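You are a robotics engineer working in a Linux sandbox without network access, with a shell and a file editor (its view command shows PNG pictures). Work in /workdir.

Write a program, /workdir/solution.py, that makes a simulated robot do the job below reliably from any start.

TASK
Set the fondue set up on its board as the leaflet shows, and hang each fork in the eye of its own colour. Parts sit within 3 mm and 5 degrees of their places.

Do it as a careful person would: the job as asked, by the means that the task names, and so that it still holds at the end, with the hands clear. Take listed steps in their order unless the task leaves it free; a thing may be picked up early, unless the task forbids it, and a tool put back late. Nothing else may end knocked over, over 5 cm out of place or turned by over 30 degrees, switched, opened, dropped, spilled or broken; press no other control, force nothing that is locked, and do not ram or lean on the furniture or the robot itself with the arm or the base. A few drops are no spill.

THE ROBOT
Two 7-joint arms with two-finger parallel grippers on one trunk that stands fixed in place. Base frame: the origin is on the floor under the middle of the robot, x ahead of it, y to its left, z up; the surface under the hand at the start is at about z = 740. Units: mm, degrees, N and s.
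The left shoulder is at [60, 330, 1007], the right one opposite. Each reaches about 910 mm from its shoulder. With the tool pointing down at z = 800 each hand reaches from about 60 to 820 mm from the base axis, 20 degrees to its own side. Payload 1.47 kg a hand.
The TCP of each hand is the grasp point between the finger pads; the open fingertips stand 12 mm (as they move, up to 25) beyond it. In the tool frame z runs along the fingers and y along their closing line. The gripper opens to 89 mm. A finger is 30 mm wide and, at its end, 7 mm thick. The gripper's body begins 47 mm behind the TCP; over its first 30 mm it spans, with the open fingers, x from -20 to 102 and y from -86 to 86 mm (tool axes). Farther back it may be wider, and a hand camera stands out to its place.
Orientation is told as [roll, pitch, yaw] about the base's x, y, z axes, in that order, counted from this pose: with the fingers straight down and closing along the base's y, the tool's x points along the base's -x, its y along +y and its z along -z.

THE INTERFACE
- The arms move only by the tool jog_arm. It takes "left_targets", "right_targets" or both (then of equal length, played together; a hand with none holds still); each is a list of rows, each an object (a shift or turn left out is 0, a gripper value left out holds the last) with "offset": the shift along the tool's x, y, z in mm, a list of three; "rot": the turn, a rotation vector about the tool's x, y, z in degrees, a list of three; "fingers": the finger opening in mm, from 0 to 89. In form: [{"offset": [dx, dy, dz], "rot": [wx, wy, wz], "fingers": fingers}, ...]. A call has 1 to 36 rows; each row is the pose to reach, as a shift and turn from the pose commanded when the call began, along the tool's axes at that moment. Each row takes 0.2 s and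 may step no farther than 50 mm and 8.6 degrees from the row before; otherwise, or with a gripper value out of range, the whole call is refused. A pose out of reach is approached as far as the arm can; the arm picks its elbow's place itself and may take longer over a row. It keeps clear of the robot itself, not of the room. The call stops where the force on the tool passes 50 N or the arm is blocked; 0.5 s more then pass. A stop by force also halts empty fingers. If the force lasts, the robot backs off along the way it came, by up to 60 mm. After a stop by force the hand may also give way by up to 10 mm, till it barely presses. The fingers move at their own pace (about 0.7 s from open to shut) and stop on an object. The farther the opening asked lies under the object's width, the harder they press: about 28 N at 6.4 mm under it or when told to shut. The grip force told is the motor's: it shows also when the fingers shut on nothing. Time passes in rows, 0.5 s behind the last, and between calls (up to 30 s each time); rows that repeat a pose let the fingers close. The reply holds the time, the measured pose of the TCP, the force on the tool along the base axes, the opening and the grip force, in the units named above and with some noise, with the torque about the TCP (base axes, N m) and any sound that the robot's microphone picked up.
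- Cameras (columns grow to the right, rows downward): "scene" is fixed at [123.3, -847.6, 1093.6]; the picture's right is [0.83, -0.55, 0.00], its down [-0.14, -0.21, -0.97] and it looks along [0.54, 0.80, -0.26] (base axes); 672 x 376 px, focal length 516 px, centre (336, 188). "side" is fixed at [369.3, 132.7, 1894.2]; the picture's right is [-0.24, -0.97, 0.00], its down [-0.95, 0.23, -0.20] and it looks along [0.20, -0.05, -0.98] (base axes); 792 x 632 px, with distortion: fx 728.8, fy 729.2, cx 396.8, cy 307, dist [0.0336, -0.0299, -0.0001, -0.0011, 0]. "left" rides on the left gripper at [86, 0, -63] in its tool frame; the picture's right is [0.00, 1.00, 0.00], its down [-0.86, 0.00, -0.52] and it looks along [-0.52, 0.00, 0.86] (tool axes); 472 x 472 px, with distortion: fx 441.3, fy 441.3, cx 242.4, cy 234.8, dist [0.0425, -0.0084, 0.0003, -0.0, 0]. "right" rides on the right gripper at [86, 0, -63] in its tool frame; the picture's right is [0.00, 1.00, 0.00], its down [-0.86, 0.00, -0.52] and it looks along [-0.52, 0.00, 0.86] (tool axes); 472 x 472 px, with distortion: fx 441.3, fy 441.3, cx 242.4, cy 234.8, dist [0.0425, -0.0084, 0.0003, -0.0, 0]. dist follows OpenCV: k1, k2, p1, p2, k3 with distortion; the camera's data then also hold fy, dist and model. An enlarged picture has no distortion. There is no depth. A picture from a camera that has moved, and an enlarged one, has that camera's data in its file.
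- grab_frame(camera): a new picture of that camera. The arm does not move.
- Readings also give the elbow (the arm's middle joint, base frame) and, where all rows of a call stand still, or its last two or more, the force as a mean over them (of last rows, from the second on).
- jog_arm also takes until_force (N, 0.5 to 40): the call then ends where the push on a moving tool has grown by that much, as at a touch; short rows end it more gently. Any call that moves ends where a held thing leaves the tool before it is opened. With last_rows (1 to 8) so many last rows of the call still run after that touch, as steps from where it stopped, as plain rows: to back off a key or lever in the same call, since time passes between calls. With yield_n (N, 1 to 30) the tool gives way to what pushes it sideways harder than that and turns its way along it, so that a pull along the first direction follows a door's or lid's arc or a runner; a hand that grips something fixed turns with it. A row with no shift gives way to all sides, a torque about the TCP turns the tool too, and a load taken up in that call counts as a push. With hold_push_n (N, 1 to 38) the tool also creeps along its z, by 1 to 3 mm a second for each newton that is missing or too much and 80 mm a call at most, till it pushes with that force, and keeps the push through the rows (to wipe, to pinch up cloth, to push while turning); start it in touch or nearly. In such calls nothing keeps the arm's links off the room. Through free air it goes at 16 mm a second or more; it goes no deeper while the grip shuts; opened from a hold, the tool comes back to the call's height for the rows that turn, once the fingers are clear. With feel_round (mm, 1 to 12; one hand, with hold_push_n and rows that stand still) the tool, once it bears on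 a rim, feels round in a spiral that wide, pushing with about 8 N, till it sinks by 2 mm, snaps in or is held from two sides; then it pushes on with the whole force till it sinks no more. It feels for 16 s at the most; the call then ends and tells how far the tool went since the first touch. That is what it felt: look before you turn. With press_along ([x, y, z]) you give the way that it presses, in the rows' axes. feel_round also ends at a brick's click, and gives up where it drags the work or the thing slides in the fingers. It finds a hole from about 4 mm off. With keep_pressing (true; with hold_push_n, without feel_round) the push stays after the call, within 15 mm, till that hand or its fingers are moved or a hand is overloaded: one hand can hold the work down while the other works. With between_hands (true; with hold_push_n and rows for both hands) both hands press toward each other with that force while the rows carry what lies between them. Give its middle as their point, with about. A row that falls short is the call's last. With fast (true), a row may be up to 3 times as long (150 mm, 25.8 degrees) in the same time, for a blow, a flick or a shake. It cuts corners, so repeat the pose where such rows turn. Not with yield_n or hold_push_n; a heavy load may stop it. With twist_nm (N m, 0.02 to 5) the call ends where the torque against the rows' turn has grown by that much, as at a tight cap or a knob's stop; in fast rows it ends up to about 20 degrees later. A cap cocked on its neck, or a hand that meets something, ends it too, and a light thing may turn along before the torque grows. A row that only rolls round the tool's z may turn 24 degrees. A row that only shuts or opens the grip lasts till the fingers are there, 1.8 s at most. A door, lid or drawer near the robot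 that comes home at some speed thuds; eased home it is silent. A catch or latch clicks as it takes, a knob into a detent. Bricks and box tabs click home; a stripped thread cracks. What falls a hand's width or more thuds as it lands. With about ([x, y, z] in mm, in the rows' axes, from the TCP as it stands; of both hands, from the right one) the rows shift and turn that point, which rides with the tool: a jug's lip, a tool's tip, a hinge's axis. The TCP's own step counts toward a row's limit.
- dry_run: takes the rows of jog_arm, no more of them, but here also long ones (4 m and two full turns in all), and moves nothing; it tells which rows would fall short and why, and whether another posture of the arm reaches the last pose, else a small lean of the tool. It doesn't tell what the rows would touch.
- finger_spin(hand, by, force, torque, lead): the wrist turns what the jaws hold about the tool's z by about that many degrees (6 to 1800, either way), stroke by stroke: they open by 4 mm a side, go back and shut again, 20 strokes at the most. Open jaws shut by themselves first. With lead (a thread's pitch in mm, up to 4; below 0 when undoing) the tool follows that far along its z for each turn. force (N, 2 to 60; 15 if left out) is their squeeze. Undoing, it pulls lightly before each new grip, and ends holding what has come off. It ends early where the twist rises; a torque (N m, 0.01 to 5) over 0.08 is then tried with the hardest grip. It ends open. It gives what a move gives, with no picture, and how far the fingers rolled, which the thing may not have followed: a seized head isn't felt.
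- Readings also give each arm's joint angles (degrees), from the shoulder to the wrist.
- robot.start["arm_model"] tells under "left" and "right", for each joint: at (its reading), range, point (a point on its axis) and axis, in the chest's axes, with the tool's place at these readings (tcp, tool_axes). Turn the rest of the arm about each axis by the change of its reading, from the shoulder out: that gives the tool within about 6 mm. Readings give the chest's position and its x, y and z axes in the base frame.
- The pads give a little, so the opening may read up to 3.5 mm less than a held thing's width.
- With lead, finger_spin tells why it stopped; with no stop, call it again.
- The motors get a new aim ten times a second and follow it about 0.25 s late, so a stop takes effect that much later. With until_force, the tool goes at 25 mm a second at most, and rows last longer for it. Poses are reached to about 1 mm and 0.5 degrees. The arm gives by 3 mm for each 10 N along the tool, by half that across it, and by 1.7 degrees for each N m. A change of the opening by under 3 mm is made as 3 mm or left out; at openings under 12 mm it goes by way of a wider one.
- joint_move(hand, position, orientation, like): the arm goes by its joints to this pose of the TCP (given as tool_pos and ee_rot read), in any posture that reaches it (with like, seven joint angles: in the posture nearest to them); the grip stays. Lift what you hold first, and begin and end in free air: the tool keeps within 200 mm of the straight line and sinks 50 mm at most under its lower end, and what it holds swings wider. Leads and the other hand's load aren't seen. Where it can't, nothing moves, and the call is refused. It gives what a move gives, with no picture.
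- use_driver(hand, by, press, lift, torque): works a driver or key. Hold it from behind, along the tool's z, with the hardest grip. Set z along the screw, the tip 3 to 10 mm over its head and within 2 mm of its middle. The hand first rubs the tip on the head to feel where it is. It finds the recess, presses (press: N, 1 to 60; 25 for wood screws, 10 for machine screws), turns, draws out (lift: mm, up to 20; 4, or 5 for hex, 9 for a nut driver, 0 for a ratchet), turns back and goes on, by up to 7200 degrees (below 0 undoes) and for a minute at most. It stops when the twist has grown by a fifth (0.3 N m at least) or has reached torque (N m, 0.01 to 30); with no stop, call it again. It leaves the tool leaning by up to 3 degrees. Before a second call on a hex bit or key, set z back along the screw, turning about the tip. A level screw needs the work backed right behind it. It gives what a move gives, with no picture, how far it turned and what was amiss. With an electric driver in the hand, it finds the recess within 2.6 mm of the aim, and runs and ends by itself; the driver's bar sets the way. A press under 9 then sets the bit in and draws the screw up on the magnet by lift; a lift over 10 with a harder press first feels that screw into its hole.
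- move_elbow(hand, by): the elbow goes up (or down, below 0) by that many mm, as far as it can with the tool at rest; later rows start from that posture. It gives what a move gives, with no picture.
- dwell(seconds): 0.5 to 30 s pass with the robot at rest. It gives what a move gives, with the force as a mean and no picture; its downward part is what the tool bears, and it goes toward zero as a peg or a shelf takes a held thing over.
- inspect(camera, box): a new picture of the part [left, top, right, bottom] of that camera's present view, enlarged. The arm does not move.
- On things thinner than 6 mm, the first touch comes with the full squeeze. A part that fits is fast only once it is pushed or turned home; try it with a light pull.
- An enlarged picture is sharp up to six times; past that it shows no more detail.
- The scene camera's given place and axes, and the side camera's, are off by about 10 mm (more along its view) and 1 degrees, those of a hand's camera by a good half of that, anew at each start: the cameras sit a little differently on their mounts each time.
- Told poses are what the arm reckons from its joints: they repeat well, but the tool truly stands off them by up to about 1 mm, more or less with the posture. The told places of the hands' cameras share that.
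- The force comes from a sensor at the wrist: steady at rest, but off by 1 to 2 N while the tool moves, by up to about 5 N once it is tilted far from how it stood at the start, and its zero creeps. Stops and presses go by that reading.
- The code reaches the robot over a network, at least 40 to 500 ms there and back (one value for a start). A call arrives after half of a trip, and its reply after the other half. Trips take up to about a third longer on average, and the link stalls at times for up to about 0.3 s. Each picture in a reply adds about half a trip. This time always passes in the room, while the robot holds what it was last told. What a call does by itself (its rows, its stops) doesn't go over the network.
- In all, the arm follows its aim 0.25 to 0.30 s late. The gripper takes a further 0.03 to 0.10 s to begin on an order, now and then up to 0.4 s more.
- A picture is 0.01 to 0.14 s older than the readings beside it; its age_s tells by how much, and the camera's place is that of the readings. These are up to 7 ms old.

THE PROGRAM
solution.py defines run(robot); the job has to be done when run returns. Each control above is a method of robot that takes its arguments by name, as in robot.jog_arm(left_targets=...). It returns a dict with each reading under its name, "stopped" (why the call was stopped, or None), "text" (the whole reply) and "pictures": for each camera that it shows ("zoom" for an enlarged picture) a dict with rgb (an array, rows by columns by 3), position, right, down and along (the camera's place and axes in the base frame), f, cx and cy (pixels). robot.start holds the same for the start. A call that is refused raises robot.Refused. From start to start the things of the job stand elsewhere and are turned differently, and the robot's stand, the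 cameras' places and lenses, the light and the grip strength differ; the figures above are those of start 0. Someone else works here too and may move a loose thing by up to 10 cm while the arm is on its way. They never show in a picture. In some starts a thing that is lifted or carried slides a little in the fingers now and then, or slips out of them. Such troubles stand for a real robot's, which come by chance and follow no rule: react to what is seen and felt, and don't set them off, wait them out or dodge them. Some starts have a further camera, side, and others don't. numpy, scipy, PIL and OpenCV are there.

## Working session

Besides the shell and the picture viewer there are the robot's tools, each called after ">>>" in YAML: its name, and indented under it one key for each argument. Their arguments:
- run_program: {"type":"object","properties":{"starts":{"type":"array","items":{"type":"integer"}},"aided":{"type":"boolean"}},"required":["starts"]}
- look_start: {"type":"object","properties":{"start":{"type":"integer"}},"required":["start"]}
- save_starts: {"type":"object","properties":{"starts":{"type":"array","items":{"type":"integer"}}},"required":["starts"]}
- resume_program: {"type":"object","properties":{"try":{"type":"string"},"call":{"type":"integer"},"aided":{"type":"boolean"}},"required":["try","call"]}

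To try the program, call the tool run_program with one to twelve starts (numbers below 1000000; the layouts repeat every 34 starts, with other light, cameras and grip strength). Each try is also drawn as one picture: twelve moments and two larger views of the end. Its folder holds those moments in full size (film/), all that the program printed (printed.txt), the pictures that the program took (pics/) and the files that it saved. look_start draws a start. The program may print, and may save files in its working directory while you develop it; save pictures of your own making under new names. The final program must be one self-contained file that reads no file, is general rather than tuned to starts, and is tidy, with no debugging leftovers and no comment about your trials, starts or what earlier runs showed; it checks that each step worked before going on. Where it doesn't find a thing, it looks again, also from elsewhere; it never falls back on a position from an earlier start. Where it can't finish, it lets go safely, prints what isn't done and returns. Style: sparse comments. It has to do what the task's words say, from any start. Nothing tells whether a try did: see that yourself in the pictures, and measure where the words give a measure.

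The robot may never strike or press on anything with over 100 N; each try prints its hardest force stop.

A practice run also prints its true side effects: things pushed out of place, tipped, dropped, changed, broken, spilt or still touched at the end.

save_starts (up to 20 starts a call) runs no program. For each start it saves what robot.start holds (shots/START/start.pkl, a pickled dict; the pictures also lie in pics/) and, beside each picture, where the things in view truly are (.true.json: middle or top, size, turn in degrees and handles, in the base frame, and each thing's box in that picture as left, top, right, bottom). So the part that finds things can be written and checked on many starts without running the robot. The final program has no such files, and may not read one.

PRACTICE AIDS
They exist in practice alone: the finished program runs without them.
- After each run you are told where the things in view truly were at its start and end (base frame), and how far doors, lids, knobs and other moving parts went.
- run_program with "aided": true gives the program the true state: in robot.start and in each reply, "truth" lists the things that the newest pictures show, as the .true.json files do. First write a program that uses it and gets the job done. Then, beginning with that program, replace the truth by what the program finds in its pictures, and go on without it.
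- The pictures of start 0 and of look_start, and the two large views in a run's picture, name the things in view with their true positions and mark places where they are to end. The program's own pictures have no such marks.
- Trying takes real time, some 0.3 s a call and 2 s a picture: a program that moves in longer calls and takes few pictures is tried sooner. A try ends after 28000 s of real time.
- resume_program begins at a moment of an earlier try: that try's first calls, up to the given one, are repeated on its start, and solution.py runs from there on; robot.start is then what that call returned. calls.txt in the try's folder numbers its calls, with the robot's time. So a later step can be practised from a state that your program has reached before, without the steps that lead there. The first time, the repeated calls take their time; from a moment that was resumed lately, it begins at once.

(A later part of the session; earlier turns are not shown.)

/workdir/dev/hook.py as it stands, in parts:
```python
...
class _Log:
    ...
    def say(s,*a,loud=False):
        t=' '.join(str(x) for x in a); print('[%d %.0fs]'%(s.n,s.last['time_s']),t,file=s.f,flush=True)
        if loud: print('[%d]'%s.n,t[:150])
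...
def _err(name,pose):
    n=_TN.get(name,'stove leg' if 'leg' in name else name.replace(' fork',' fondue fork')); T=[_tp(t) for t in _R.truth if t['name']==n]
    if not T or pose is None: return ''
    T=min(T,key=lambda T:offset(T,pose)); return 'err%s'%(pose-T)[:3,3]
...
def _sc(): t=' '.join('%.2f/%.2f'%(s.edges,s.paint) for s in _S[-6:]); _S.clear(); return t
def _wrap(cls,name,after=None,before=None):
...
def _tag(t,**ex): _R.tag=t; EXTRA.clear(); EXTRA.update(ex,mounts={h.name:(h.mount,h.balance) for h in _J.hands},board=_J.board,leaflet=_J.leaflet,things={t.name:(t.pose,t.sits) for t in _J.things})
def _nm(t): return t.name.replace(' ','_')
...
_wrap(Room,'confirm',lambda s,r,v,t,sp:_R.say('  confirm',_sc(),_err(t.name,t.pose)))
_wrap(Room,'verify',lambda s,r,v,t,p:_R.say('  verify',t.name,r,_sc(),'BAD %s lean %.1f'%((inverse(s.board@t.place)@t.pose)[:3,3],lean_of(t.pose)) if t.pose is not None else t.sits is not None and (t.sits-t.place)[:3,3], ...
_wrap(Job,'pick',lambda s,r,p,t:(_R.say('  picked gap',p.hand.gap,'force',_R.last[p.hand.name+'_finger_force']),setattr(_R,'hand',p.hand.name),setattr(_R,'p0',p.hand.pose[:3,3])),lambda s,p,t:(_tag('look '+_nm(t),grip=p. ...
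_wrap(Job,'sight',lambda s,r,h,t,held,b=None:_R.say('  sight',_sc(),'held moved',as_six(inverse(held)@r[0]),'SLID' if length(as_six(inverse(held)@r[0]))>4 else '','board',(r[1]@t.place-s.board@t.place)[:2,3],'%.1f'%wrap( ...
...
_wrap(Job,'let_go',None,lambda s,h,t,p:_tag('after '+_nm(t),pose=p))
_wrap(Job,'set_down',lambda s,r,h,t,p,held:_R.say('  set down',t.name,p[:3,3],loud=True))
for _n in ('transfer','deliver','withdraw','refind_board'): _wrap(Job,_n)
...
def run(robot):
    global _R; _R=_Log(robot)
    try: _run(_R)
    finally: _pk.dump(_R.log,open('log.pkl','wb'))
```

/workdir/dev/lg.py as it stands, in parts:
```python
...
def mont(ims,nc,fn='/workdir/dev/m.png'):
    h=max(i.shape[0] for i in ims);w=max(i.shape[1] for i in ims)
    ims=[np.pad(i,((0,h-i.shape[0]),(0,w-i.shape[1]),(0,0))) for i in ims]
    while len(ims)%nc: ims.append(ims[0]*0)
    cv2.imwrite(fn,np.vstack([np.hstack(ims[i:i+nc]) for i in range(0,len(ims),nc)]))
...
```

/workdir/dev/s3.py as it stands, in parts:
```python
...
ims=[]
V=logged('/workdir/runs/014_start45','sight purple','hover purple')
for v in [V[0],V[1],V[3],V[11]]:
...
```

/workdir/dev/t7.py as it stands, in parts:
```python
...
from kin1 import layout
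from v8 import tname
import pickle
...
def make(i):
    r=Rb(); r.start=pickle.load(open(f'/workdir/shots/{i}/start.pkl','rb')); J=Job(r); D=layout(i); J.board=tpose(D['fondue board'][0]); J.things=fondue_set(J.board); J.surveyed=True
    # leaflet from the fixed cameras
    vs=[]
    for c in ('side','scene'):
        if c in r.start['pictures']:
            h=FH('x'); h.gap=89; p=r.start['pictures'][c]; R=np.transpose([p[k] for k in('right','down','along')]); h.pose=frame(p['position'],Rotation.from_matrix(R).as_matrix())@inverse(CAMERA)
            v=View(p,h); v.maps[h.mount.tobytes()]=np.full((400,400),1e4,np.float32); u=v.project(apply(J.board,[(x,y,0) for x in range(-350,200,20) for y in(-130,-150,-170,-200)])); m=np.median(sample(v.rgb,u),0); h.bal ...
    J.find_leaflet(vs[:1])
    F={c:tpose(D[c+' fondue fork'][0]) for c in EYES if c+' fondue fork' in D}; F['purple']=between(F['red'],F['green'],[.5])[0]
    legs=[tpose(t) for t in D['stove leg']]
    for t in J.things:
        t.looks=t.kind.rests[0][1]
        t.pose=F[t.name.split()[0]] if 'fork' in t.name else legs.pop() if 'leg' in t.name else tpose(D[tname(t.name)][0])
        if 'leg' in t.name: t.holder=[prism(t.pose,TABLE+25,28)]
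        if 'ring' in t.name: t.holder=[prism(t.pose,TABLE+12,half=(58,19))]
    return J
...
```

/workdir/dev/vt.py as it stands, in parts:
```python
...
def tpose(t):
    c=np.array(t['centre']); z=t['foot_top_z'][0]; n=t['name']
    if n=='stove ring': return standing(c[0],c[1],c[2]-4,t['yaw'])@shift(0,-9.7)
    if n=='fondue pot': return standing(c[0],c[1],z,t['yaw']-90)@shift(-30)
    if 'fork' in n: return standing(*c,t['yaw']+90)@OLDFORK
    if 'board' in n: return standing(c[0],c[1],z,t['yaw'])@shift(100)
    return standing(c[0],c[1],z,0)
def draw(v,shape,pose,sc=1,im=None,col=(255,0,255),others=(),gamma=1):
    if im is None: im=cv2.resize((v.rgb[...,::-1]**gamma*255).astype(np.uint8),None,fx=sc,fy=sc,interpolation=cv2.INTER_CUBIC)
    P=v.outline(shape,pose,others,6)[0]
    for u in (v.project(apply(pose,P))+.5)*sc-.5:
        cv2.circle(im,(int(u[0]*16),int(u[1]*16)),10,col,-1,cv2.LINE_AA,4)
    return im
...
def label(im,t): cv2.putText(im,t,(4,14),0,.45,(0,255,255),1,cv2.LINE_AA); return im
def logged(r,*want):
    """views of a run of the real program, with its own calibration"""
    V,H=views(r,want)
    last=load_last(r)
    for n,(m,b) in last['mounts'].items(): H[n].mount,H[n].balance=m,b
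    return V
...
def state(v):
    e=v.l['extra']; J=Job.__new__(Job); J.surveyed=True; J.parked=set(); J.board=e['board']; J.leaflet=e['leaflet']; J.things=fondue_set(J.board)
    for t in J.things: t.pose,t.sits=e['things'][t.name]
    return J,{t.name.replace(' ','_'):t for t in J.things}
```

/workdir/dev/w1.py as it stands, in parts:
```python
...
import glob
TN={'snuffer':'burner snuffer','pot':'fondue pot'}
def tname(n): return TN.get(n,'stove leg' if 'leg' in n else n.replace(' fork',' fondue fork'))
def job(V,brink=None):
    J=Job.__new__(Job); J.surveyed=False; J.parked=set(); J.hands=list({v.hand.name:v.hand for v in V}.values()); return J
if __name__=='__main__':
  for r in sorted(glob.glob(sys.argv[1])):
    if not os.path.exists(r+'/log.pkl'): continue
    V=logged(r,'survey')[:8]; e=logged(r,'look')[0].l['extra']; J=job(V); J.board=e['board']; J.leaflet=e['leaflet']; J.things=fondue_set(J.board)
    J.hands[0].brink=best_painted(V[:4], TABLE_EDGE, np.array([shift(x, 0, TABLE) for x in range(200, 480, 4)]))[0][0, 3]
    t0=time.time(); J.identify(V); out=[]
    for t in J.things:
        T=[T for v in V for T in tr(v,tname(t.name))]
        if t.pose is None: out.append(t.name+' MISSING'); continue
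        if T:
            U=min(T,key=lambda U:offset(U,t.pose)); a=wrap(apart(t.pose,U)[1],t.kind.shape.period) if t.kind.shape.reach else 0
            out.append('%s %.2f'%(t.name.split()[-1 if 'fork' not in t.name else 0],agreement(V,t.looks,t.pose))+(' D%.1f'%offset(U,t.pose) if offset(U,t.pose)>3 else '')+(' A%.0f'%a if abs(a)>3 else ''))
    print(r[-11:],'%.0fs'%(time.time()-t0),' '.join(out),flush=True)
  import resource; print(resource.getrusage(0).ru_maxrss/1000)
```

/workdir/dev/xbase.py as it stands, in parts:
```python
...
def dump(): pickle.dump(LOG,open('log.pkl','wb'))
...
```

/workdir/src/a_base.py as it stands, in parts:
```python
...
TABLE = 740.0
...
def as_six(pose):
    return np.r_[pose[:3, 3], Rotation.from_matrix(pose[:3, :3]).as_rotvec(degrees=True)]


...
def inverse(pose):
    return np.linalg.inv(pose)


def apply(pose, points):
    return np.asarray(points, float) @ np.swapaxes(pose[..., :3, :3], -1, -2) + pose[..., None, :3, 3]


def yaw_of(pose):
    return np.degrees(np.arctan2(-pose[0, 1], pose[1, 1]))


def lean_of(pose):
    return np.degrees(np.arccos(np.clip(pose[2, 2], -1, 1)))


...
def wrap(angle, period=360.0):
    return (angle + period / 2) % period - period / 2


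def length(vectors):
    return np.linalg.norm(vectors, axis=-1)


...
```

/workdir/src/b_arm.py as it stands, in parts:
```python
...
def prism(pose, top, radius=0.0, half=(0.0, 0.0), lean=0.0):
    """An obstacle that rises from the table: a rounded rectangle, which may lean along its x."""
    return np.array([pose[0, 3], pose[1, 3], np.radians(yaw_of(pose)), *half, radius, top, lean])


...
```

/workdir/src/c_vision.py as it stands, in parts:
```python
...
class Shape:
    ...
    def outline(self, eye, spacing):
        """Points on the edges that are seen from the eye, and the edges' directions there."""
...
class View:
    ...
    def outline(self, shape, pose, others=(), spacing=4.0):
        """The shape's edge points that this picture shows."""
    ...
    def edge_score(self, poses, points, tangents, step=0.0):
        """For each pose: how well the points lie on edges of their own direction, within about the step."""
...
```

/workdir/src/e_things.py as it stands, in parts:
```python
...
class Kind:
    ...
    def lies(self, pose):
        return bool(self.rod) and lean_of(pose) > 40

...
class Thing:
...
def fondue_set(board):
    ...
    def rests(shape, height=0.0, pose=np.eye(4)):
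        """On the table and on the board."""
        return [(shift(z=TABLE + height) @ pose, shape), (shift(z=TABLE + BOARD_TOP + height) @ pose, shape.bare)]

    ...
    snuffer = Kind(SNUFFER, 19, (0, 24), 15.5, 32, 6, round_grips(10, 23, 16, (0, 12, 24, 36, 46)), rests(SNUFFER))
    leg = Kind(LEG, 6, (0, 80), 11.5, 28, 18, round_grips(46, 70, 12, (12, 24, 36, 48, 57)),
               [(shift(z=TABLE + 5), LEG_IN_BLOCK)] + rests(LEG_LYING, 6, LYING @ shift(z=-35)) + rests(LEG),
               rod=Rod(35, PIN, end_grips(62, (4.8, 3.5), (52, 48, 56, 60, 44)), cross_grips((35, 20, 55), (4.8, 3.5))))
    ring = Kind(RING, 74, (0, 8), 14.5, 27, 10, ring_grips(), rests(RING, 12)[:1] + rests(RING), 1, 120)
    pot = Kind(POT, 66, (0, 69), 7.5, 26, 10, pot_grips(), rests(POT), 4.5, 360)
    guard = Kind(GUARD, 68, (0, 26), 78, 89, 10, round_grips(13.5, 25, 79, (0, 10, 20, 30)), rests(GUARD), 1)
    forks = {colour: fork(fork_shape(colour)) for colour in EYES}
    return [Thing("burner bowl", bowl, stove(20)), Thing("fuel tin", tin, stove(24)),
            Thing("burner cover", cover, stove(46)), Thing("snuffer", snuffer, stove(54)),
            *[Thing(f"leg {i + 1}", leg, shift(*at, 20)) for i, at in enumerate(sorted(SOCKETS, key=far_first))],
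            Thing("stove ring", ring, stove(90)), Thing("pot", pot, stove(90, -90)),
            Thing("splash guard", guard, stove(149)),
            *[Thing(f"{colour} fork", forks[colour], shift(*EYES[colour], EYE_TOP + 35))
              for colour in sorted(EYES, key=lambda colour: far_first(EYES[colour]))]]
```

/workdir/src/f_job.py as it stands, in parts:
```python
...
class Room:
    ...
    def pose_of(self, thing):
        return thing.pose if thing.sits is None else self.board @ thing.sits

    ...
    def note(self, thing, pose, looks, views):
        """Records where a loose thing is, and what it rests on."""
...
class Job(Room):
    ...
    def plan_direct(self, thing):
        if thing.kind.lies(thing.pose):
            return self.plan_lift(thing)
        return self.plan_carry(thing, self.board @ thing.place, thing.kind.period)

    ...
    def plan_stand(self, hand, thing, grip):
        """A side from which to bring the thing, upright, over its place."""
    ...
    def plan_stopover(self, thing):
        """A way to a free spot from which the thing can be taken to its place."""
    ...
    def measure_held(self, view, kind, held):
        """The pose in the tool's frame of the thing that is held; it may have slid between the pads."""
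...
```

View /workdir/start0/pics/000_side.png

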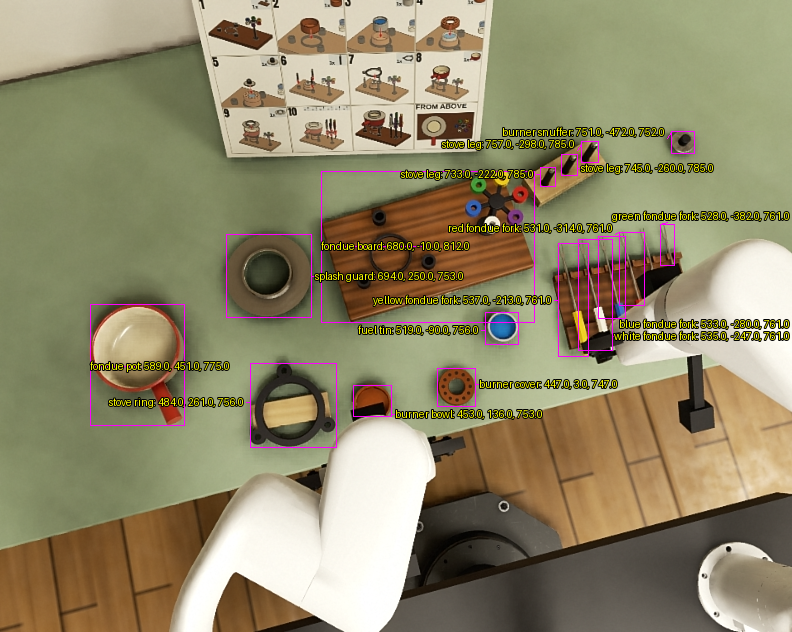

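```bash
cd /workdir/dev && python - <<'E'
s=open('hook.py').read()
a=s.index("_wrap(Room,'verify'"); b=s.index("_wrap(Job,'pick'")
s=s[:a]+'''_wrap(Room,'verify',lambda s,r,v,t,p:_R.say('  verify',t.name,r,_sc(),t.sits is not None and (t.sits-t.place)[:3,3],_err(t.name,s.pose_of(t)),loud=not r))
_ag=agreement; _A=[0]
def agreement(*a,**k): _A[0]=_ag(*a,**k); return _A[0]
def _rel(s,t):
    p=s.pose_of(t)
    if p is None: return ''
    return '%s rel %s lean %.1f yaw %.1f'%('sits' if t.sits is not None else 'loose',(inverse(s.board@t.place)@p)[:3,3],lean_of(p),wrap(yaw_of(p)-yaw_of(s.board@t.place),t.kind.period or 360))
_wrap(Room,'examine',lambda s,r,t,p,l,e=():_R.say('  examine',t.name,r,'%.2f'%_A[0],_rel(s,t),_err(t.name,s.pose_of(t)),_sc()[:0],loud=t.name!='pot' or t.sits is None),lambda s,t,p,l,e=():_tag('examine '+_nm(t),pose=p,n_earlier=len(e)))
'''+s[b:]
s=s.replace("lambda s,r,h,t,p,held:_R.say('  set down'","lambda s,r,h,t,p,held:_R.say('  set down'")
s=s.replace("    finally: _pk.dump(_R.log,open('log.pkl','wb'))","    finally:\n        import resource; _pk.dump(_R.log,open('log.pkl','wb')); print('rss',resource.getrusage(0).ru_maxrss//1000,'time %.0f'%_R.last['time_s'])")
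open('hook.py','w').write(s)
s=open('t7.py').read()
s=s.replace("from v8 import tname","from w1 import tname")
a=s.index("    for t in J.things:\n        t.looks")
s=s[:a]+'''    J.surveyed=False
    J.hands[0].brink=J.hands[1].brink=BR.get(i,282)
    for t in J.things:
        t.looks=t.kind.rests[0][1]
        t.pose=F[t.name.split()[0]] if 'fork' in t.name else legs.pop() if 'leg' in t.name else tpose(D[tname(t.name)][0])
        if 'ring' in t.name: t.holder=[prism(t.pose,TABLE+12,half=(58,19))]
        else: J.note(t,t.pose,t.looks,[])
    J.surveyed=True
    return J
BR={}
if __name__=='__main__':
  for i in eval(sys.argv[1]):
    J=make(i); out=[]; t0=time.time()
    for t in J.things:
        k=t.kind; n=t.name.split()[0 if k.hangs else -1][:3]
        p=J.plan_direct(t)
        if p is None:
            try:
                p=J.plan_stopover(t); t.pose=p.choice[2]; n+='(STOP %s%.0f)'%(p.hand.name[0],p.margin); p=J.plan_direct(t)
            except Setback: n+='(NOSTOP)'
        if k.lies(t.pose):
            q=p and J.plan_stand(p.hand,t,p.choice[0])
            out.append(n+(':NONE' if p is None else ':%s%.0f,%.0f'%(p.hand.name[0],p.margin,q.margin)))
        else:
            out.append(n+(':NONE' if p is None else ':%s%.0f/%.0f'%(p.hand.name[0],180-lean_of(p.choice[0]),p.margin)))
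        t.pose=None; t.sits=t.place
    print(i,' '.join(out),'%.0fs'%(time.time()-t0),flush=True)
'''
open('t7.py','w').write(s)
E
export OMP_NUM_THREADS=1; (timeout 560 python t7.py 'range(0,17)' > o1.txt 2>&1 &) ; timeout 560 python t7.py 'range(17,34)' > o2.txt 2>&1; sleep 5; cat o1.txt o2.txt
```

```text
0 bow:l0/30 tin:l10/30 cov:l12/30 snu:r12/30 1:r24/30 2:r24/30 3:r12/27 rin:l12/25 pot:l18/30 gua:l20/30 gre:r27,30 yel:l27,30 blu:l25,30 red:l27,30 whi:l30,30 pur:r29,30 5s
1 bow:l0/27 tin:l0/30 cov:l0/30 snu:r0/30 1:r12/30 2:r12/30 3:r12/30 rin:l0/24 pot:l18/30 gua:l0/30 gre:r25,30 yel:l27,30 blu:l27,30 red:l27,30 whi:l30,30 pur:r28,30 6s
2 bow:l12/30 tin:l10/30 cov:l12/30 snu:r12/30 1:r24/30 2:r12/30 3:r12/30 rin:l24/25 pot:l31/30 gua:l20/30 gre:r24,30 yel:l27,25 blu:r24,30 red:r27,30 whi:r15,30 pur:r30,30 5s
3 bow:l0/30 tin:l10/30 cov:l0/30 snu:r12/30 1:r24/30 2:r12/30 3:r12/29 rin:l12/25 pot:l10/27 gua:l20/30 gre:r27,30 yel:l29,29 blu:l27,30 red:l26,29 whi:l30,30 pur:r24,30 5s
4 bow:l0/30 tin:l0/30 cov:l0/30 snu:r12/30 1:r24/30 2:r24/30 3:r12/30 rin:l12/25 pot:l10/30 gua:l0/30 gre:l26,30 yel:l28,30 blu:l28,30 red:l26,30 whi:l30,30 pur:l30,30 6s
5 bow:l0/30 tin:l0/30 cov:l0/30 snu:r0/30 1:r12/30 2:r12/30 3:r12/30 rin:l0/24 pot:l18/30 gua:l0/30 gre:r22,30 yel:r24,30 blu:r20,29 red:r20,30 whi:r26,30 pur:r26,30 6s
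6 bow:l0/30 tin:l0/30 cov:l0/30 snu:r24/30 1:l48/30 2:r36/30 3:r24/30 rin:l0/24 pot:l18/30 gua:l10/30 gre:l25,30 yel:l25,30 blu:l28,30 red:l28,30 whi:l30,30 pur:l30,30 5s
7 bow:l0/30 tin:l0/30 cov:l0/30 snu:r36/29 1:r24/30 2:r12/30 3:r12/30 rin:l0/24 pot:l18/30 gua:l10/30 gre:r27,30 yel:l27,30 blu:l25,30 red:r27,30 whi:l30,30 pur:r30,30 5s
8 bow:l0/30 tin:l10/30 cov:l0/30 snu:r0/30 1:r12/30 2:r12/30 3:r12/30 rin:r0/24 pot:l10/30 gua:l10/30 gre:r28,30 yel:r10,30 blu:r14,30 red:r19,30 whi:r22,30 pur:r24,30 6s
9 bow:l0/29 tin:l0/30 cov:l0/30 snu:r12/30 1:r24/30 2:r12/30 3:r12/30 rin:l12/25 pot:l18/30 gua:l10/30 gre:r27,30 yel:l29,30 blu:l27,30 red:r28,30 whi:l30,30 pur:r28,30 5s
10 bow:l0/29 tin:l0/30 cov:l0/30 snu:r12/30 1:r24/30 2:r12/30 3:r12/30 rin:l12/25 pot:l18/30 gua:l10/30 gre:r29,30 yel:l25,30 blu:l28,30 red:l28,30 whi:l30,30 pur:r30,30 5s
11 bow:l0/28 tin:l0/30 cov:l0/30 snu:r0/30 1:r12/30 2:r12/30 3:r12/30 rin:l12/25 pot:l18/30 gua:l10/30 gre:r14,30 yel:l28,30 blu:l25,30 red:l16,30 whi:l30,30 pur:r24,30 5s
12 bow:l0/26 tin:l0/30 cov:l0/30 snu:r36/30 1:r36/30 2:r24/30 3:r12/30 rin:l0/24 pot:l10/30 gua:l10/30 gre:r16,30 yel:l27,30 blu:l27,30 red:l27,30 whi:l30,30 pur:l30,30 5s
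13 bow:l0/30 tin:l10/30 cov:l0/30 snu:r12/30 1:r24/30 2:r12/30 3:r12/30 rin:l12/25 pot(STOP l30):l31/27 gua:l20/30 gre:r28,30 yel:l28,29 blu:r25,30 red:r28,30 whi:r30,30 pur:r30,30 6s
14 bow:l0/30 tin:l0/30 cov:l0/30 snu:r24/30 1:r24/30 2:r24/30 3:r12/30 rin:l0/24 pot:l31/30 gua:l0/30 gre:r27,30 yel:l27,30 blu:r26,30 red:r27,30 whi:l30,30 pur:r25,30 5s
15 bow:l12/30 tin:l20/30 cov:l12/30 snu:r24/30 1:r36/30 2:r24/30 3:r24/30 rin:l24/20 pot:l18/30 gua:l20/30 gre:r26,30 yel:r29,30 blu:r26,30 red:r26,30 whi:r30,30 pur:r30,30 5s
16 bow:l0/28 tin:l0/30 cov:l0/30 snu:r12/30 1:r24/30 2:r12/30 3:r12/27 rin:l0/24 pot:l31/30 gua:l10/30 gre:r28,30 yel:l28,30 blu:l25,30 red:l28,29 whi:l30,30 pur:r30,30 5s
17 bow:l0/30 tin:l0/30 cov:l0/30 snu:r12/30 1:r12/30 2:r12/30 3:r12/30 rin:l0/24 pot:l10/30 gua:l0/30 gre:r27,30 yel:l25,30 blu:l29,30 red:l28,30 whi:l28,30 pur:r23,30 6s
18 bow:l0/30 tin:l0/30 cov:l0/30 snu:r24/30 1:r24/30 2:r12/30 3:r12/30 rin:l12/25 pot:l18/30 gua:l10/30 gre:r27,30 yel:l27,30 blu:l27,30 red:r27,30 whi:l30,30 pur:r30,30 5s
19 bow:l12/30 tin:l10/30 cov:l12/30 snu:r12/30 1:r24/29 2:r12/30 3:r12/30 rin:l24/25 pot:l18/30 gua:l20/30 gre:r27,30 yel:r24,30 blu:r27,30 red:r27,30 whi:r30,30 pur:r30,30 5s
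20 bow:l0/29 tin:l0/30 cov:l0/30 snu:r36/30 1:r24/30 2:r24/30 3:r12/30 rin:l0/24 pot:l18/16 gua:l0/30 gre:r27,30 yel:l27,30 blu:l27,30 red:r24,30 whi:l30,30 pur:r30,30 5s
21 bow:l0/30 tin:l10/30 cov:l0/30 snu:r0/30 1:r12/30 2:r12/30 3:r12/30 rin:l0/24 pot:l18/30 gua:l10/30 gre:r22,30 yel:l28,30 blu:r24,30 red:r26,30 whi:l22,30 pur:r17,30 5s
22 bow:l12/30 tin:l20/30 cov:r12/30 snu:r24/30 1:r24/30 2:r12/30 3:r12/30 rin:l24/25 pot:l31/30 gua:l20/30 pur:r29,30 whi:l27,30 red:r29,30 blu:l30,30 yel:l30,30 gre:r26,30 5s
23 bow:l0/29 tin:l0/30 cov:l0/30 snu:r36/30 1:r24/30 2:r12/30 3:r12/30 rin:l0/24 pot:l18/30 gua:l0/30 gre:r28,30 yel:l28,30 blu:l24,30 red:l27,30 whi:l30,30 pur:l24,30 5s
24 bow:r0/30 tin:l0/30 cov:l0/30 snu:r24/30 1:r12/30 2:r12/30 3:r12/30 rin:l0/24 pot:l18/30 gua:l0/30 gre:r28,30 yel:l26,30 blu:l26,30 red:l26,30 whi:l30,30 pur:r29,29 5s
25 bow:l0/30 tin:l0/30 cov:l0/30 snu:r0/30 1:r12/30 2:r12/30 3:r12/30 rin:l0/24 pot:l18/30 gua:l0/30 gre:r29,30 yel:l29,30 blu:l27,30 red:r27,30 whi:l28,30 pur:r28,30 6s
26 bow:l0/30 tin:l0/30 cov:l0/30 snu:r36/24 1:r24/30 2:r24/30 3:r12/30 rin:l0/24 pot:l18/30 gua:l10/30 gre:r27,30 yel:r25,30 blu:r29,30 red:r27,30 whi:r30,30 pur:r30,30 5s
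27 bow:l0/28 tin:l0/30 cov:l0/30 snu:r24/30 1:r12/29 2:r12/30 3:r12/30 rin:l0/24 pot:l10/22 gua:l10/30 gre:r27,30 yel:l27,30 blu:l25,30 red:r24,30 whi:l30,30 pur:r30,30 5s
28 bow:l0/30 tin:r0/30 cov:r0/30 snu:r24/26 1:r12/30 2:r12/30 3:r12/30 rin:l12/25 pot:l10/30 gua:l20/30 gre:r21,30 yel:l26,30 blu:r20,30 red:r26,30 whi:r13,30 pur:r22,30 6s
29 bow:l0/30 tin:l0/30 cov:l0/30 snu:r24/30 1:r24/26 2:r24/30 3:l24/30 rin:l0/24 pot:l18/30 gua:l0/30 gre:r14,30 yel:l27,30 blu:l27,30 red:l27,30 whi:l30,30 pur:l30,30 5s
30 bow:l0/30 tin:l0/30 cov:l0/30 snu:r0/30 1:r12/30 2:r12/30 3:r12/30 rin:l0/24 pot:l18/30 gua:l0/30 gre:r20,30 yel:l28,30 blu:l26,30 red:l24,30 whi:l30,30 pur:l29,30 6s
31 bow:l0/30 tin:l0/30 cov:l0/30 snu:r24/30 1:r36/30 2:r24/30 3:r12/30 rin:l12/25 pot(STOP l30):l10/30 gua:l10/30 gre:r28,30 yel:l29,30 blu:l26,30 red:l28,30 whi:l30,30 pur:r30,30 6s
32 bow:l0/26 tin:l0/30 cov:l0/30 snu:r0/30 1:r12/30 2:r12/30 3:r12/30 rin:l0/24 pot:l18/30 gua:l0/30 gre:r24,30 yel:l28,30 blu:l21,30 red:l29,30 whi:l30,30 pur:r16,29 6s
33 bow:l0/30 tin:l10/30 cov:l0/30 snu:r24/30 1:r36/30 2:r24/30 3:r12/29 rin:l0/24 pot:l18/30 gua:l10/30 gre:r27,30 yel:l28,30 blu:l25,30 red:l25,30 whi:l30,30 pur:r30,30 5s
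```

```bash
cd /workdir/dev && cat > w2.py <<'E'
# measure_held on logs vs truth
from w1 import *
def tn(tag): return tname(tag.split(' ',1)[1].replace('_',' '))
for r in sorted(glob.glob(sys.argv[1])):
    if not os.path.exists(r+'/log.pkl'): continue
    V=logged(r,'sight','hover','look'); held=None; out=[]
    for v in V:
        if v.tag.startswith('look'): held=None; continue
        J,T=state(v); t=T[v.tag.split()[1]]; k=t.kind
        if held is None: held=v.l['extra']['held']
        t0=time.time(); new=J.measure_held(v,k,held)
        P=v.tool@new; n=tn(v.tag); TT=[x for x in v.l['truth'] if x['name']==n]
        mv=as_six(inverse(held)@new); held=new
        if not TT: continue
        c={'burner bowl':(0,0,13),'fuel tin':(0,0,16),'burner cover':(0,0,7),'burner snuffer':(0,0,12),'stove leg':(0,0,40),'stove ring':(0,-0,4),'fondue pot':(30,0,34),'splash guard':(0,0,13)}.get(n,(0,0,-57.5))
        e=apply(P,[c])[0]; x=min(TT,key=lambda x:length(x['centre']-e)); d=np.array(x['centre'])-e; yaw=0
        if n=='stove ring': d=tpose(x)[:3,3]-P[:3,3]
        if k.period: yaw=wrap(yaw_of(tpose(x))-yaw_of(P),k.period)
        if length(d[:2])>1.8 or abs(d[2])>3 or k.period or length(mv[:3])>3 or length(mv[3:])>4:
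            print(r[-7:],v.tag,v.size,'err',d,'yaw %.1f'%yaw,'tilt %.1f/%.1f'%(x['tilt'],lean_of(P)),'moved',mv.round(1),'%.1fs'%(time.time()-t0),flush=True)
    del V
E
export OMP_NUM_THREADS=1; (python w2.py '/workdir/runs/01[24]_start4[0-5]' > o1.txt 2>&1 &) ; python w2.py '/workdir/runs/014_start[45][6-91]' > o2.txt 2>&1; sleep 5; cat o1.txt o2.txt
```

```text
start40 sight stove_ring [472. 472.] err [ 0.04  0.22 -1.18] yaw 0.4 tilt 1.0/0.8 moved [ 0.3 -0.6  0.4  0.1  0.9 -0.1] 0.3s
start40 hover stove_ring [472. 472.] err [ 0.04  0.46 -0.94] yaw 0.3 tilt 0.0/0.1 moved [ 0.  -0.1  0.3 -0.1 -0.3 -0.1] 0.3s
start40 sight pot [472. 472.] err [-0.76 -0.74 -0.17] yaw 0.2 tilt 1.0/1.9 moved [-2.2 -0.1  1.9 -0.7  1.6 -0.7] 0.2s
start40 sight pot [472. 472.] err [-0.4   0.38 -0.15] yaw -0.3 tilt 1.0/1.6 moved [-1.5 -0.6  1.2 -1.   1.  -0.5] 0.2s
start40 sight pot [472. 472.] err [-0.5  -0.37  0.9 ] yaw 0.3 tilt 1.0/1.7 moved [-2.1 -0.2  0.6 -0.8  1.1 -1. ] 0.2s
start40 sight pot [472. 472.] err [ 1.89  0.35 -4.37] yaw 0.3 tilt 1.0/2.7 moved [ 1.9  1.7 -2.7  2.  -2.   0.1] 0.2s
start40 hover pot [472. 472.] err [-3.76  1.76  7.71] yaw 0.3 tilt 4.0/3.2 moved [ -7.1   0.1 -10.4  -0.3   2.7  -0.3] 0.2s
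start40 sight yellow_fork [472. 472.] err [ 0.53 -0.13 -2.11] yaw 0.0 tilt 6.0/5.1 moved [ 4.7 -0.1  3.1 -0.1 -5.2 -0. ] 0.2s
start43 sight stove_ring [472. 472.] err [-0.24  0.67 -0.16] yaw 0.0 tilt 0.0/0.4 moved [0.6 0.1 0.1 0.5 0.1 0.4] 0.3s
start43 hover stove_ring [472. 472.] err [ 0.12  0.56 -0.09] yaw 0.5 tilt 0.0/0.2 moved [ 0.1  0.   0.2 -0.2 -0.2  0.1] 0.3s
start43 sight pot [472. 472.] err [0.   0.95 0.15] yaw -0.8 tilt 1.0/1.2 moved [-1.1  1.6  1.5  1.1 -0.1  1.2] 0.2s
start43 hover pot [472. 472.] err [-0.5   1.06  0.43] yaw -0.4 tilt 0.0/0.4 moved [-0.1 -0.1 -0.1 -0.1  0.   0. ] 0.2s
start44 sight stove_ring [472. 472.] err [ 0.99 -0.44 -1.6 ] yaw 0.2 tilt 0.0/0.5 moved [ 0.7  1.6  1.1 -0.1  0.   1.8] 0.3s
start44 hover stove_ring [472. 472.] err [ 1.3  -0.19 -1.22] yaw -0.4 tilt 0.0/0.0 moved [ 0.  0. -0. -0. -0.  0.] 0.3s
start44 sight pot [472. 472.] err [ 0.07  1.67 -1.46] yaw -1.1 tilt 1.0/0.4 moved [ 1.5 -2.3  1.3 -0.3  0.5 -2.1] 0.2s
start44 hover pot [472. 472.] err [ 0.26  0.94 -1.64] yaw -1.1 tilt 0.0/0.1 moved [ 0.  -0.1 -0.3 -0.1  0.1 -0.1] 0.2s
start44 sight yellow_fork [472. 472.] err [ 1.57 -1.14 -0.12] yaw 0.0 tilt 0.0/0.4 moved [ 0.   0.   0.2  0.   0.1 -0. ] 0.2s
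start45 sight stove_ring [472. 472.] err [ 0.69  0.67 -1.84] yaw 0.4 tilt 0.0/0.6 moved [ 0.4  0.1  1.4  0.1 -0.5  0.1] 0.3s
start45 hover stove_ring [472. 472.] err [ 0.21 -0.05 -1.41] yaw -0.2 tilt 1.0/0.1 moved [ 0.1  0.1  0.1  0.  -0.1  0.1] 0.2s
start45 sight pot [472. 472.] err [ 0.77 -0.12 -0.36] yaw 0.8 tilt 3.0/3.0 moved [ 3.   3.4  4.   2.7  1.7 -4.1] 0.2s
start45 hover pot [472. 472.] err [0.43 0.69 0.64] yaw 0.8 tilt 1.0/0.7 moved [ 0.1  0.1 -1.  -0.3 -0.1 -0.3] 0.2s
start45 sight blue_fork [472. 472.] err [-4.15 -0.46  0.29] yaw 0.0 tilt 2.0/4.4 moved [-2.8  0.1 -1.7  0.1  4.4  0. ] 0.1s
start45 sight blue_fork [472. 472.] err [-3.24 -0.49  0.47] yaw 0.0 tilt 2.0/4.4 moved [-0.1 -0.1 -0.2  0.  -0.   0. ] 0.3s
start45 hover blue_fork [472. 472.] err [-4.19 -0.18  0.85] yaw 0.0 tilt 0.0/2.6 moved [ 0.1  0.1  0.2  0.  -0.  -0. ] 0.1s
start45 hover blue_fork [472. 472.] err [-4.22 -0.31  1.07] yaw 0.0 tilt 0.0/2.6 moved [-0.  -0.1 -0.2 -0.  -0.  -0.1] 0.3s
start46 sight stove_ring [472. 472.] err [-0.24 -0.94  0.32] yaw 0.2 tilt 0.0/1.5 moved [ 0.4  0.1 -0.5  0.5  1.5  0.6] 0.3s
start46 hover stove_ring [472. 472.] err [-0.44 -0.75 -0.82] yaw -0.1 tilt 1.0/1.1 moved [ 0.  -0.1  1.1 -0.5 -1.4  0. ] 0.3s
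start46 sight pot [472. 472.] err [-0.93 -1.67  0.99] yaw 1.2 tilt 1.0/1.3 moved [-1.5  2.   0.8  1.3 -0.3  1.8] 0.2s
start46 hover pot [472. 472.] err [-1.19 -1.78  0.69] yaw 1.1 tilt 0.0/0.1 moved [-0.3 -0.  -0.2 -0.1  0.2  0.1] 0.2s
start46 sight green_fork [472. 472.] err [  1.45   0.97 113.36] yaw 0.0 tilt 180.0/0.4 moved [ 0.2 -0.4  0.3 -0.1  0.1  0. ] 0.2s
start46 sight green_fork [472. 472.] err [  1.65   0.8  112.86] yaw 0.0 tilt 180.0/0.3 moved [ 0.1 -0.   0.5 -0.2  0.1  0.1] 0.3s
start46 hover green_fork [472. 472.] err [  1.2    0.69 112.11] yaw 0.0 tilt 180.0/0.2 moved [0.1 0.  0.3 0.  0.  0. ] 0.2s
start46 hover green_fork [472. 472.] err [  1.16   0.63 113.19] yaw 0.0 tilt 180.0/0.2 moved [-0.1 -0.  -0.1 -0.  -0.   0.1] 0.3s
start46 hover blue_fork [472. 472.] err [-11.7   -2.27  -0.12] yaw 0.0 tilt 0.0/8.2 moved [-4.8 -0.   0.1  0.1  8.1 -0.1] 0.2s
start46 hover blue_fork [472. 472.] err [-13.01  -2.35   0.76] yaw 0.0 tilt 0.0/8.3 moved [-0.1  0.  -0.9 -0.   0.1 -0. ] 0.3s
start47 sight stove_ring [472. 472.] err [ 0.57  0.15 -1.76] yaw 0.3 tilt 0.0/0.7 moved [ 1.8  2.4  1.9 -0.4 -0.4  2.8] 0.3s
start47 hover stove_ring [472. 472.] err [ 0.68  0.   -1.56] yaw -0.1 tilt 2.0/1.8 moved [ 0.   0.  -0.4  0.1  0.4  0. ] 0.3s
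start47 sight pot [472. 472.] err [0.28 2.68 0.05] yaw -2.9 tilt 3.0/3.6 moved [-1.2 -0.9 -3.5 -2.8  2.2 -0.9] 0.2s
start47 hover pot [472. 472.] err [ 0.49  2.21 -0.59] yaw -3.4 tilt 0.0/0.0 moved [-0.3  0.1 -0.   0.   0.1  0. ] 0.2s
start48 sight stove_ring [472. 472.] err [ 0.57  0.2  -0.15] yaw -0.1 tilt 0.0/1.7 moved [0.9 1.  0.1 0.7 1.2 1.4] 0.3s
start48 hover stove_ring [472. 472.] err [ 0.33  0.11 -0.39] yaw -0.1 tilt 0.0/0.1 moved [ 0.3 -0.5  0.1 -0.6 -0.6 -0.5] 0.3s
start48 sight pot [472. 472.] err [0.61 0.99 4.2 ] yaw -0.7 tilt 3.0/2.2 moved [ 4.8 -7.1 -2.1  1.  -1.8 -6.1] 0.2s
start48 hover pot [472. 472.] err [0.53 0.75 3.96] yaw -1.3 tilt 1.0/1.6 moved [ 0.2 -0.6  0.5 -0.4 -0.2  0.1] 0.2s
start48 sight pot [472. 472.] err [0.49 0.43 2.57] yaw 0.1 tilt 1.0/1.0 moved [ 2.8 -0.3 -1.2  0.8  0.4 -3.6] 0.2s
start48 hover pot [472. 472.] err [0.98 0.47 2.98] yaw 0.3 tilt 0.0/0.3 moved [ 0.1 -0.1 -0.4 -0.1  0.  -0.2] 0.2s
start49 sight snuffer [472. 472.] err [ 1.56 -1.35 -0.15] yaw 0.0 tilt 0.0/0.1 moved [-0.5  1.   0.1  0.   0.2 -0. ] 0.2s
start49 hover leg_1 [472. 472.] err [ 0.68 -1.76 -0.54] yaw 0.0 tilt 1.0/0.3 moved [ 0.   0.   0.2  0.1 -0.  -0. ] 0.1s
start49 sight leg_2 [472. 472.] err [ 1.52 -1.18 -0.27] yaw 0.0 tilt 0.0/0.4 moved [-0.3  0.6  0.5 -0.2 -0.2 -0. ] 0.1s
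start49 hover leg_2 [472. 472.] err [ 1.96 -1.17 -0.54] yaw 0.0 tilt 0.0/0.3 moved [ 0.1 -0.1  0.  -0.1 -0.1 -0. ] 0.1s
start49 sight leg_3 [472. 472.] err [ 1.49 -1.88 -0.92] yaw 0.0 tilt 0.0/0.3 moved [-0.6  0.2  0.3  0.  -0.3  0. ] 0.1s
start49 hover leg_3 [472. 472.] err [ 1.6  -1.9  -0.68] yaw 0.0 tilt 0.0/0.4 moved [ 0.2  0.1  0.1  0.  -0.2 -0. ] 0.1s
start49 sight stove_ring [472. 472.] err [ 1.5  -0.55 -1.24] yaw -0.4 tilt 0.0/1.2 moved [-3.6 -2.9  0.7  0.7  1.  -4.6] 0.3s
start49 hover stove_ring [472. 472.] err [ 2.18 -1.54 -0.51] yaw 0.4 tilt 0.0/2.2 moved [-0.2  0.  -0.5  0.4  0.5 -0.1] 0.3s
start49 sight pot [472. 472.] err [ 0.94 -0.51  0.46] yaw 1.7 tilt 3.0/3.1 moved [ 2.7  3.4  2.6  2.4  2.  -4.5] 0.2s
start49 hover pot [472. 472.] err [-0.11 -0.62  0.49] yaw 1.6 tilt 2.0/1.8 moved [-0.3 -0.1  0.   0.   0.2  0.1] 0.2s
start49 sight green_fork [472. 472.] err [ 1.02 -1.97  0.06] yaw 0.0 tilt 0.0/0.3 moved [ 0.7 -0.7 -0.1 -0.1 -0.2 -0. ] 0.2s
start49 sight green_fork [472. 472.] err [ 1.05 -2.12 -0.88] yaw 0.0 tilt 0.0/0.3 moved [ 0.2 -0.1  0.9 -0.1  0.2 -0.2] 0.2s
start49 hover green_fork [472. 472.] err [ 1.07 -1.58  0.02] yaw 0.0 tilt 0.0/0.2 moved [ 0.1 -0.   0.1  0.   0.  -0. ] 0.2s
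start49 hover green_fork [472. 472.] err [ 0.97 -1.53 -0.1 ] yaw 0.0 tilt 0.0/0.2 moved [-0.1  0.   0.1  0.   0.  -0.2] 0.2s
start49 hover yellow_fork [472. 472.] err [ 0.92 -1.92 -0.99] yaw 0.0 tilt 0.0/0.2 moved [ 0.2  0.   0.3  0.  -0.  -0. ] 0.2s
start49 hover yellow_fork [472. 472.] err [ 0.69 -1.9  -0.49] yaw 0.0 tilt 0.0/0.2 moved [-0.2  0.  -0.5 -0.   0.  -0.2] 0.2s
start49 sight blue_fork [472. 472.] err [ 0.21 -1.98  0.89] yaw 0.0 tilt 0.0/0.3 moved [ 1.3 -0.8  0.4  0.1 -0.1 -0. ] 0.2s
start49 sight blue_fork [472. 472.] err [ 1.15 -2.01  0.62] yaw 0.0 tilt 0.0/0.4 moved [ 0.  -0.   0.3 -0.  -0.  -0.2] 0.2s
start49 hover blue_fork [472. 472.] err [ 0.35 -1.8  -0.82] yaw 0.0 tilt 0.0/0.4 moved [ 0.1  0.  -0.1 -0.1  0.  -0. ] 0.2s
start49 hover blue_fork [472. 472.] err [ 1.05 -2.07  0.06] yaw 0.0 tilt 0.0/0.4 moved [ 0.2  0.  -0.1 -0.  -0.1 -0. ] 0.2s
start49 hover blue_fork [472. 472.] err [ 0.94 -1.99 -0.17] yaw 0.0 tilt 0.0/0.3 moved [-0.1  0.   0.2  0.1  0.  -0.1] 0.2s
start49 sight red_fork [472. 472.] err [ 0.01 -1.83  0.9 ] yaw 0.0 tilt 1.0/0.5 moved [ 0.6 -0.8 -0.  -0.1 -0.1 -0. ] 0.2s
start49 sight red_fork [472. 472.] err [ 0.13 -1.98 -0.05] yaw 0.0 tilt 1.0/0.6 moved [ 0.2 -0.   1.  -0.1  0.1 -0.1] 0.2s
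start49 sight white_fork [472. 472.] err [ 1.37 -2.53 -0.46] yaw 0.0 tilt 0.0/0.4 moved [ 0.8 -0.8  0.4 -0.2 -0.3 -0. ] 0.2s
start49 sight white_fork [472. 472.] err [ 1.33 -2.71 -0.02] yaw 0.0 tilt 0.0/0.2 moved [ 0.1  0.   0.6 -0.2  0.2 -0.2] 0.2s
start51 sight stove_ring [472. 472.] err [ 0.54  1.16 -0.13] yaw 0.1 tilt 0.0/0.8 moved [ 0.8  0.8  0.6 -0.   0.6  1.5] 0.3s
start51 hover stove_ring [472. 472.] err [ 0.64  0.56 -1.17] yaw 0.6 tilt 0.0/0.7 moved [-0.  -0.   0.1 -0.1 -0.1 -0. ] 0.3s
start51 sight pot [472. 472.] err [-0.09  0.94 -0.45] yaw -1.9 tilt 1.0/1.4 moved [-1.2 -2.   1.1 -1.4 -0.2 -1.4] 0.2s
start51 hover pot [472. 472.] err [-0.4   1.37  0.81] yaw -2.1 tilt 0.0/0.1 moved [-0.1 -0.1 -0.2 -0.   0.1 -0. ] 0.2s
start51 sight blue_fork [472. 472.] err [  1.37  -0.41 113.96] yaw 0.0 tilt 180.0/0.3 moved [ 0.2 -0.   0.1  0.1  0.1  0. ] 0.2s
start51 sight blue_fork [472. 472.] err [  1.31  -0.38 113.59] yaw 0.0 tilt 180.0/0.3 moved [ 0.  -0.   0.4  0.   0.1  0.1] 0.2s
start51 hover blue_fork [472. 472.] err [  0.64   0.07 113.55] yaw 0.0 tilt 180.0/0.2 moved [0.1 0.  0.  0.1 0.  0. ] 0.2s
start51 hover blue_fork [472. 472.] err [  0.6   -0.01 113.62] yaw 0.0 tilt 180.0/0.2 moved [-0.1 -0.  -0.1 -0.  -0.   0.1] 0.2s
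```

```bash
cd /workdir/dev && cat > w3.py <<'E'
from w1 import *
ims=[]
for r,tag,sel in (('014_start45','blue_fork',(0,1,2,3)),('014_start46','blue_fork',(0,1,2,3))):
    V=logged('/workdir/runs/'+r,'sight '+tag,'hover '+tag); held=V[0].l['extra']['held']
    for i,v in enumerate(V[:4]):
        J,T=state(v); k=T[tag].kind; old=held; held=J.measure_held(v,k,held)
        im=draw(v,k.shape,v.tool@old,1,col=(0,255,255),gamma=.7); im=draw(v,k.shape,v.tool@held,1,im)
        P=v.outline(k.shape,v.tool@old)[:2]
        ims.append(label(im,'%s %s %s'%(r[-2:],v.tag[:5],v.edge_score(np.array([v.tool@old,v.tool@held]),*P))))
mont(ims,4)
E
python w3.py
```

```text
(no output)
```

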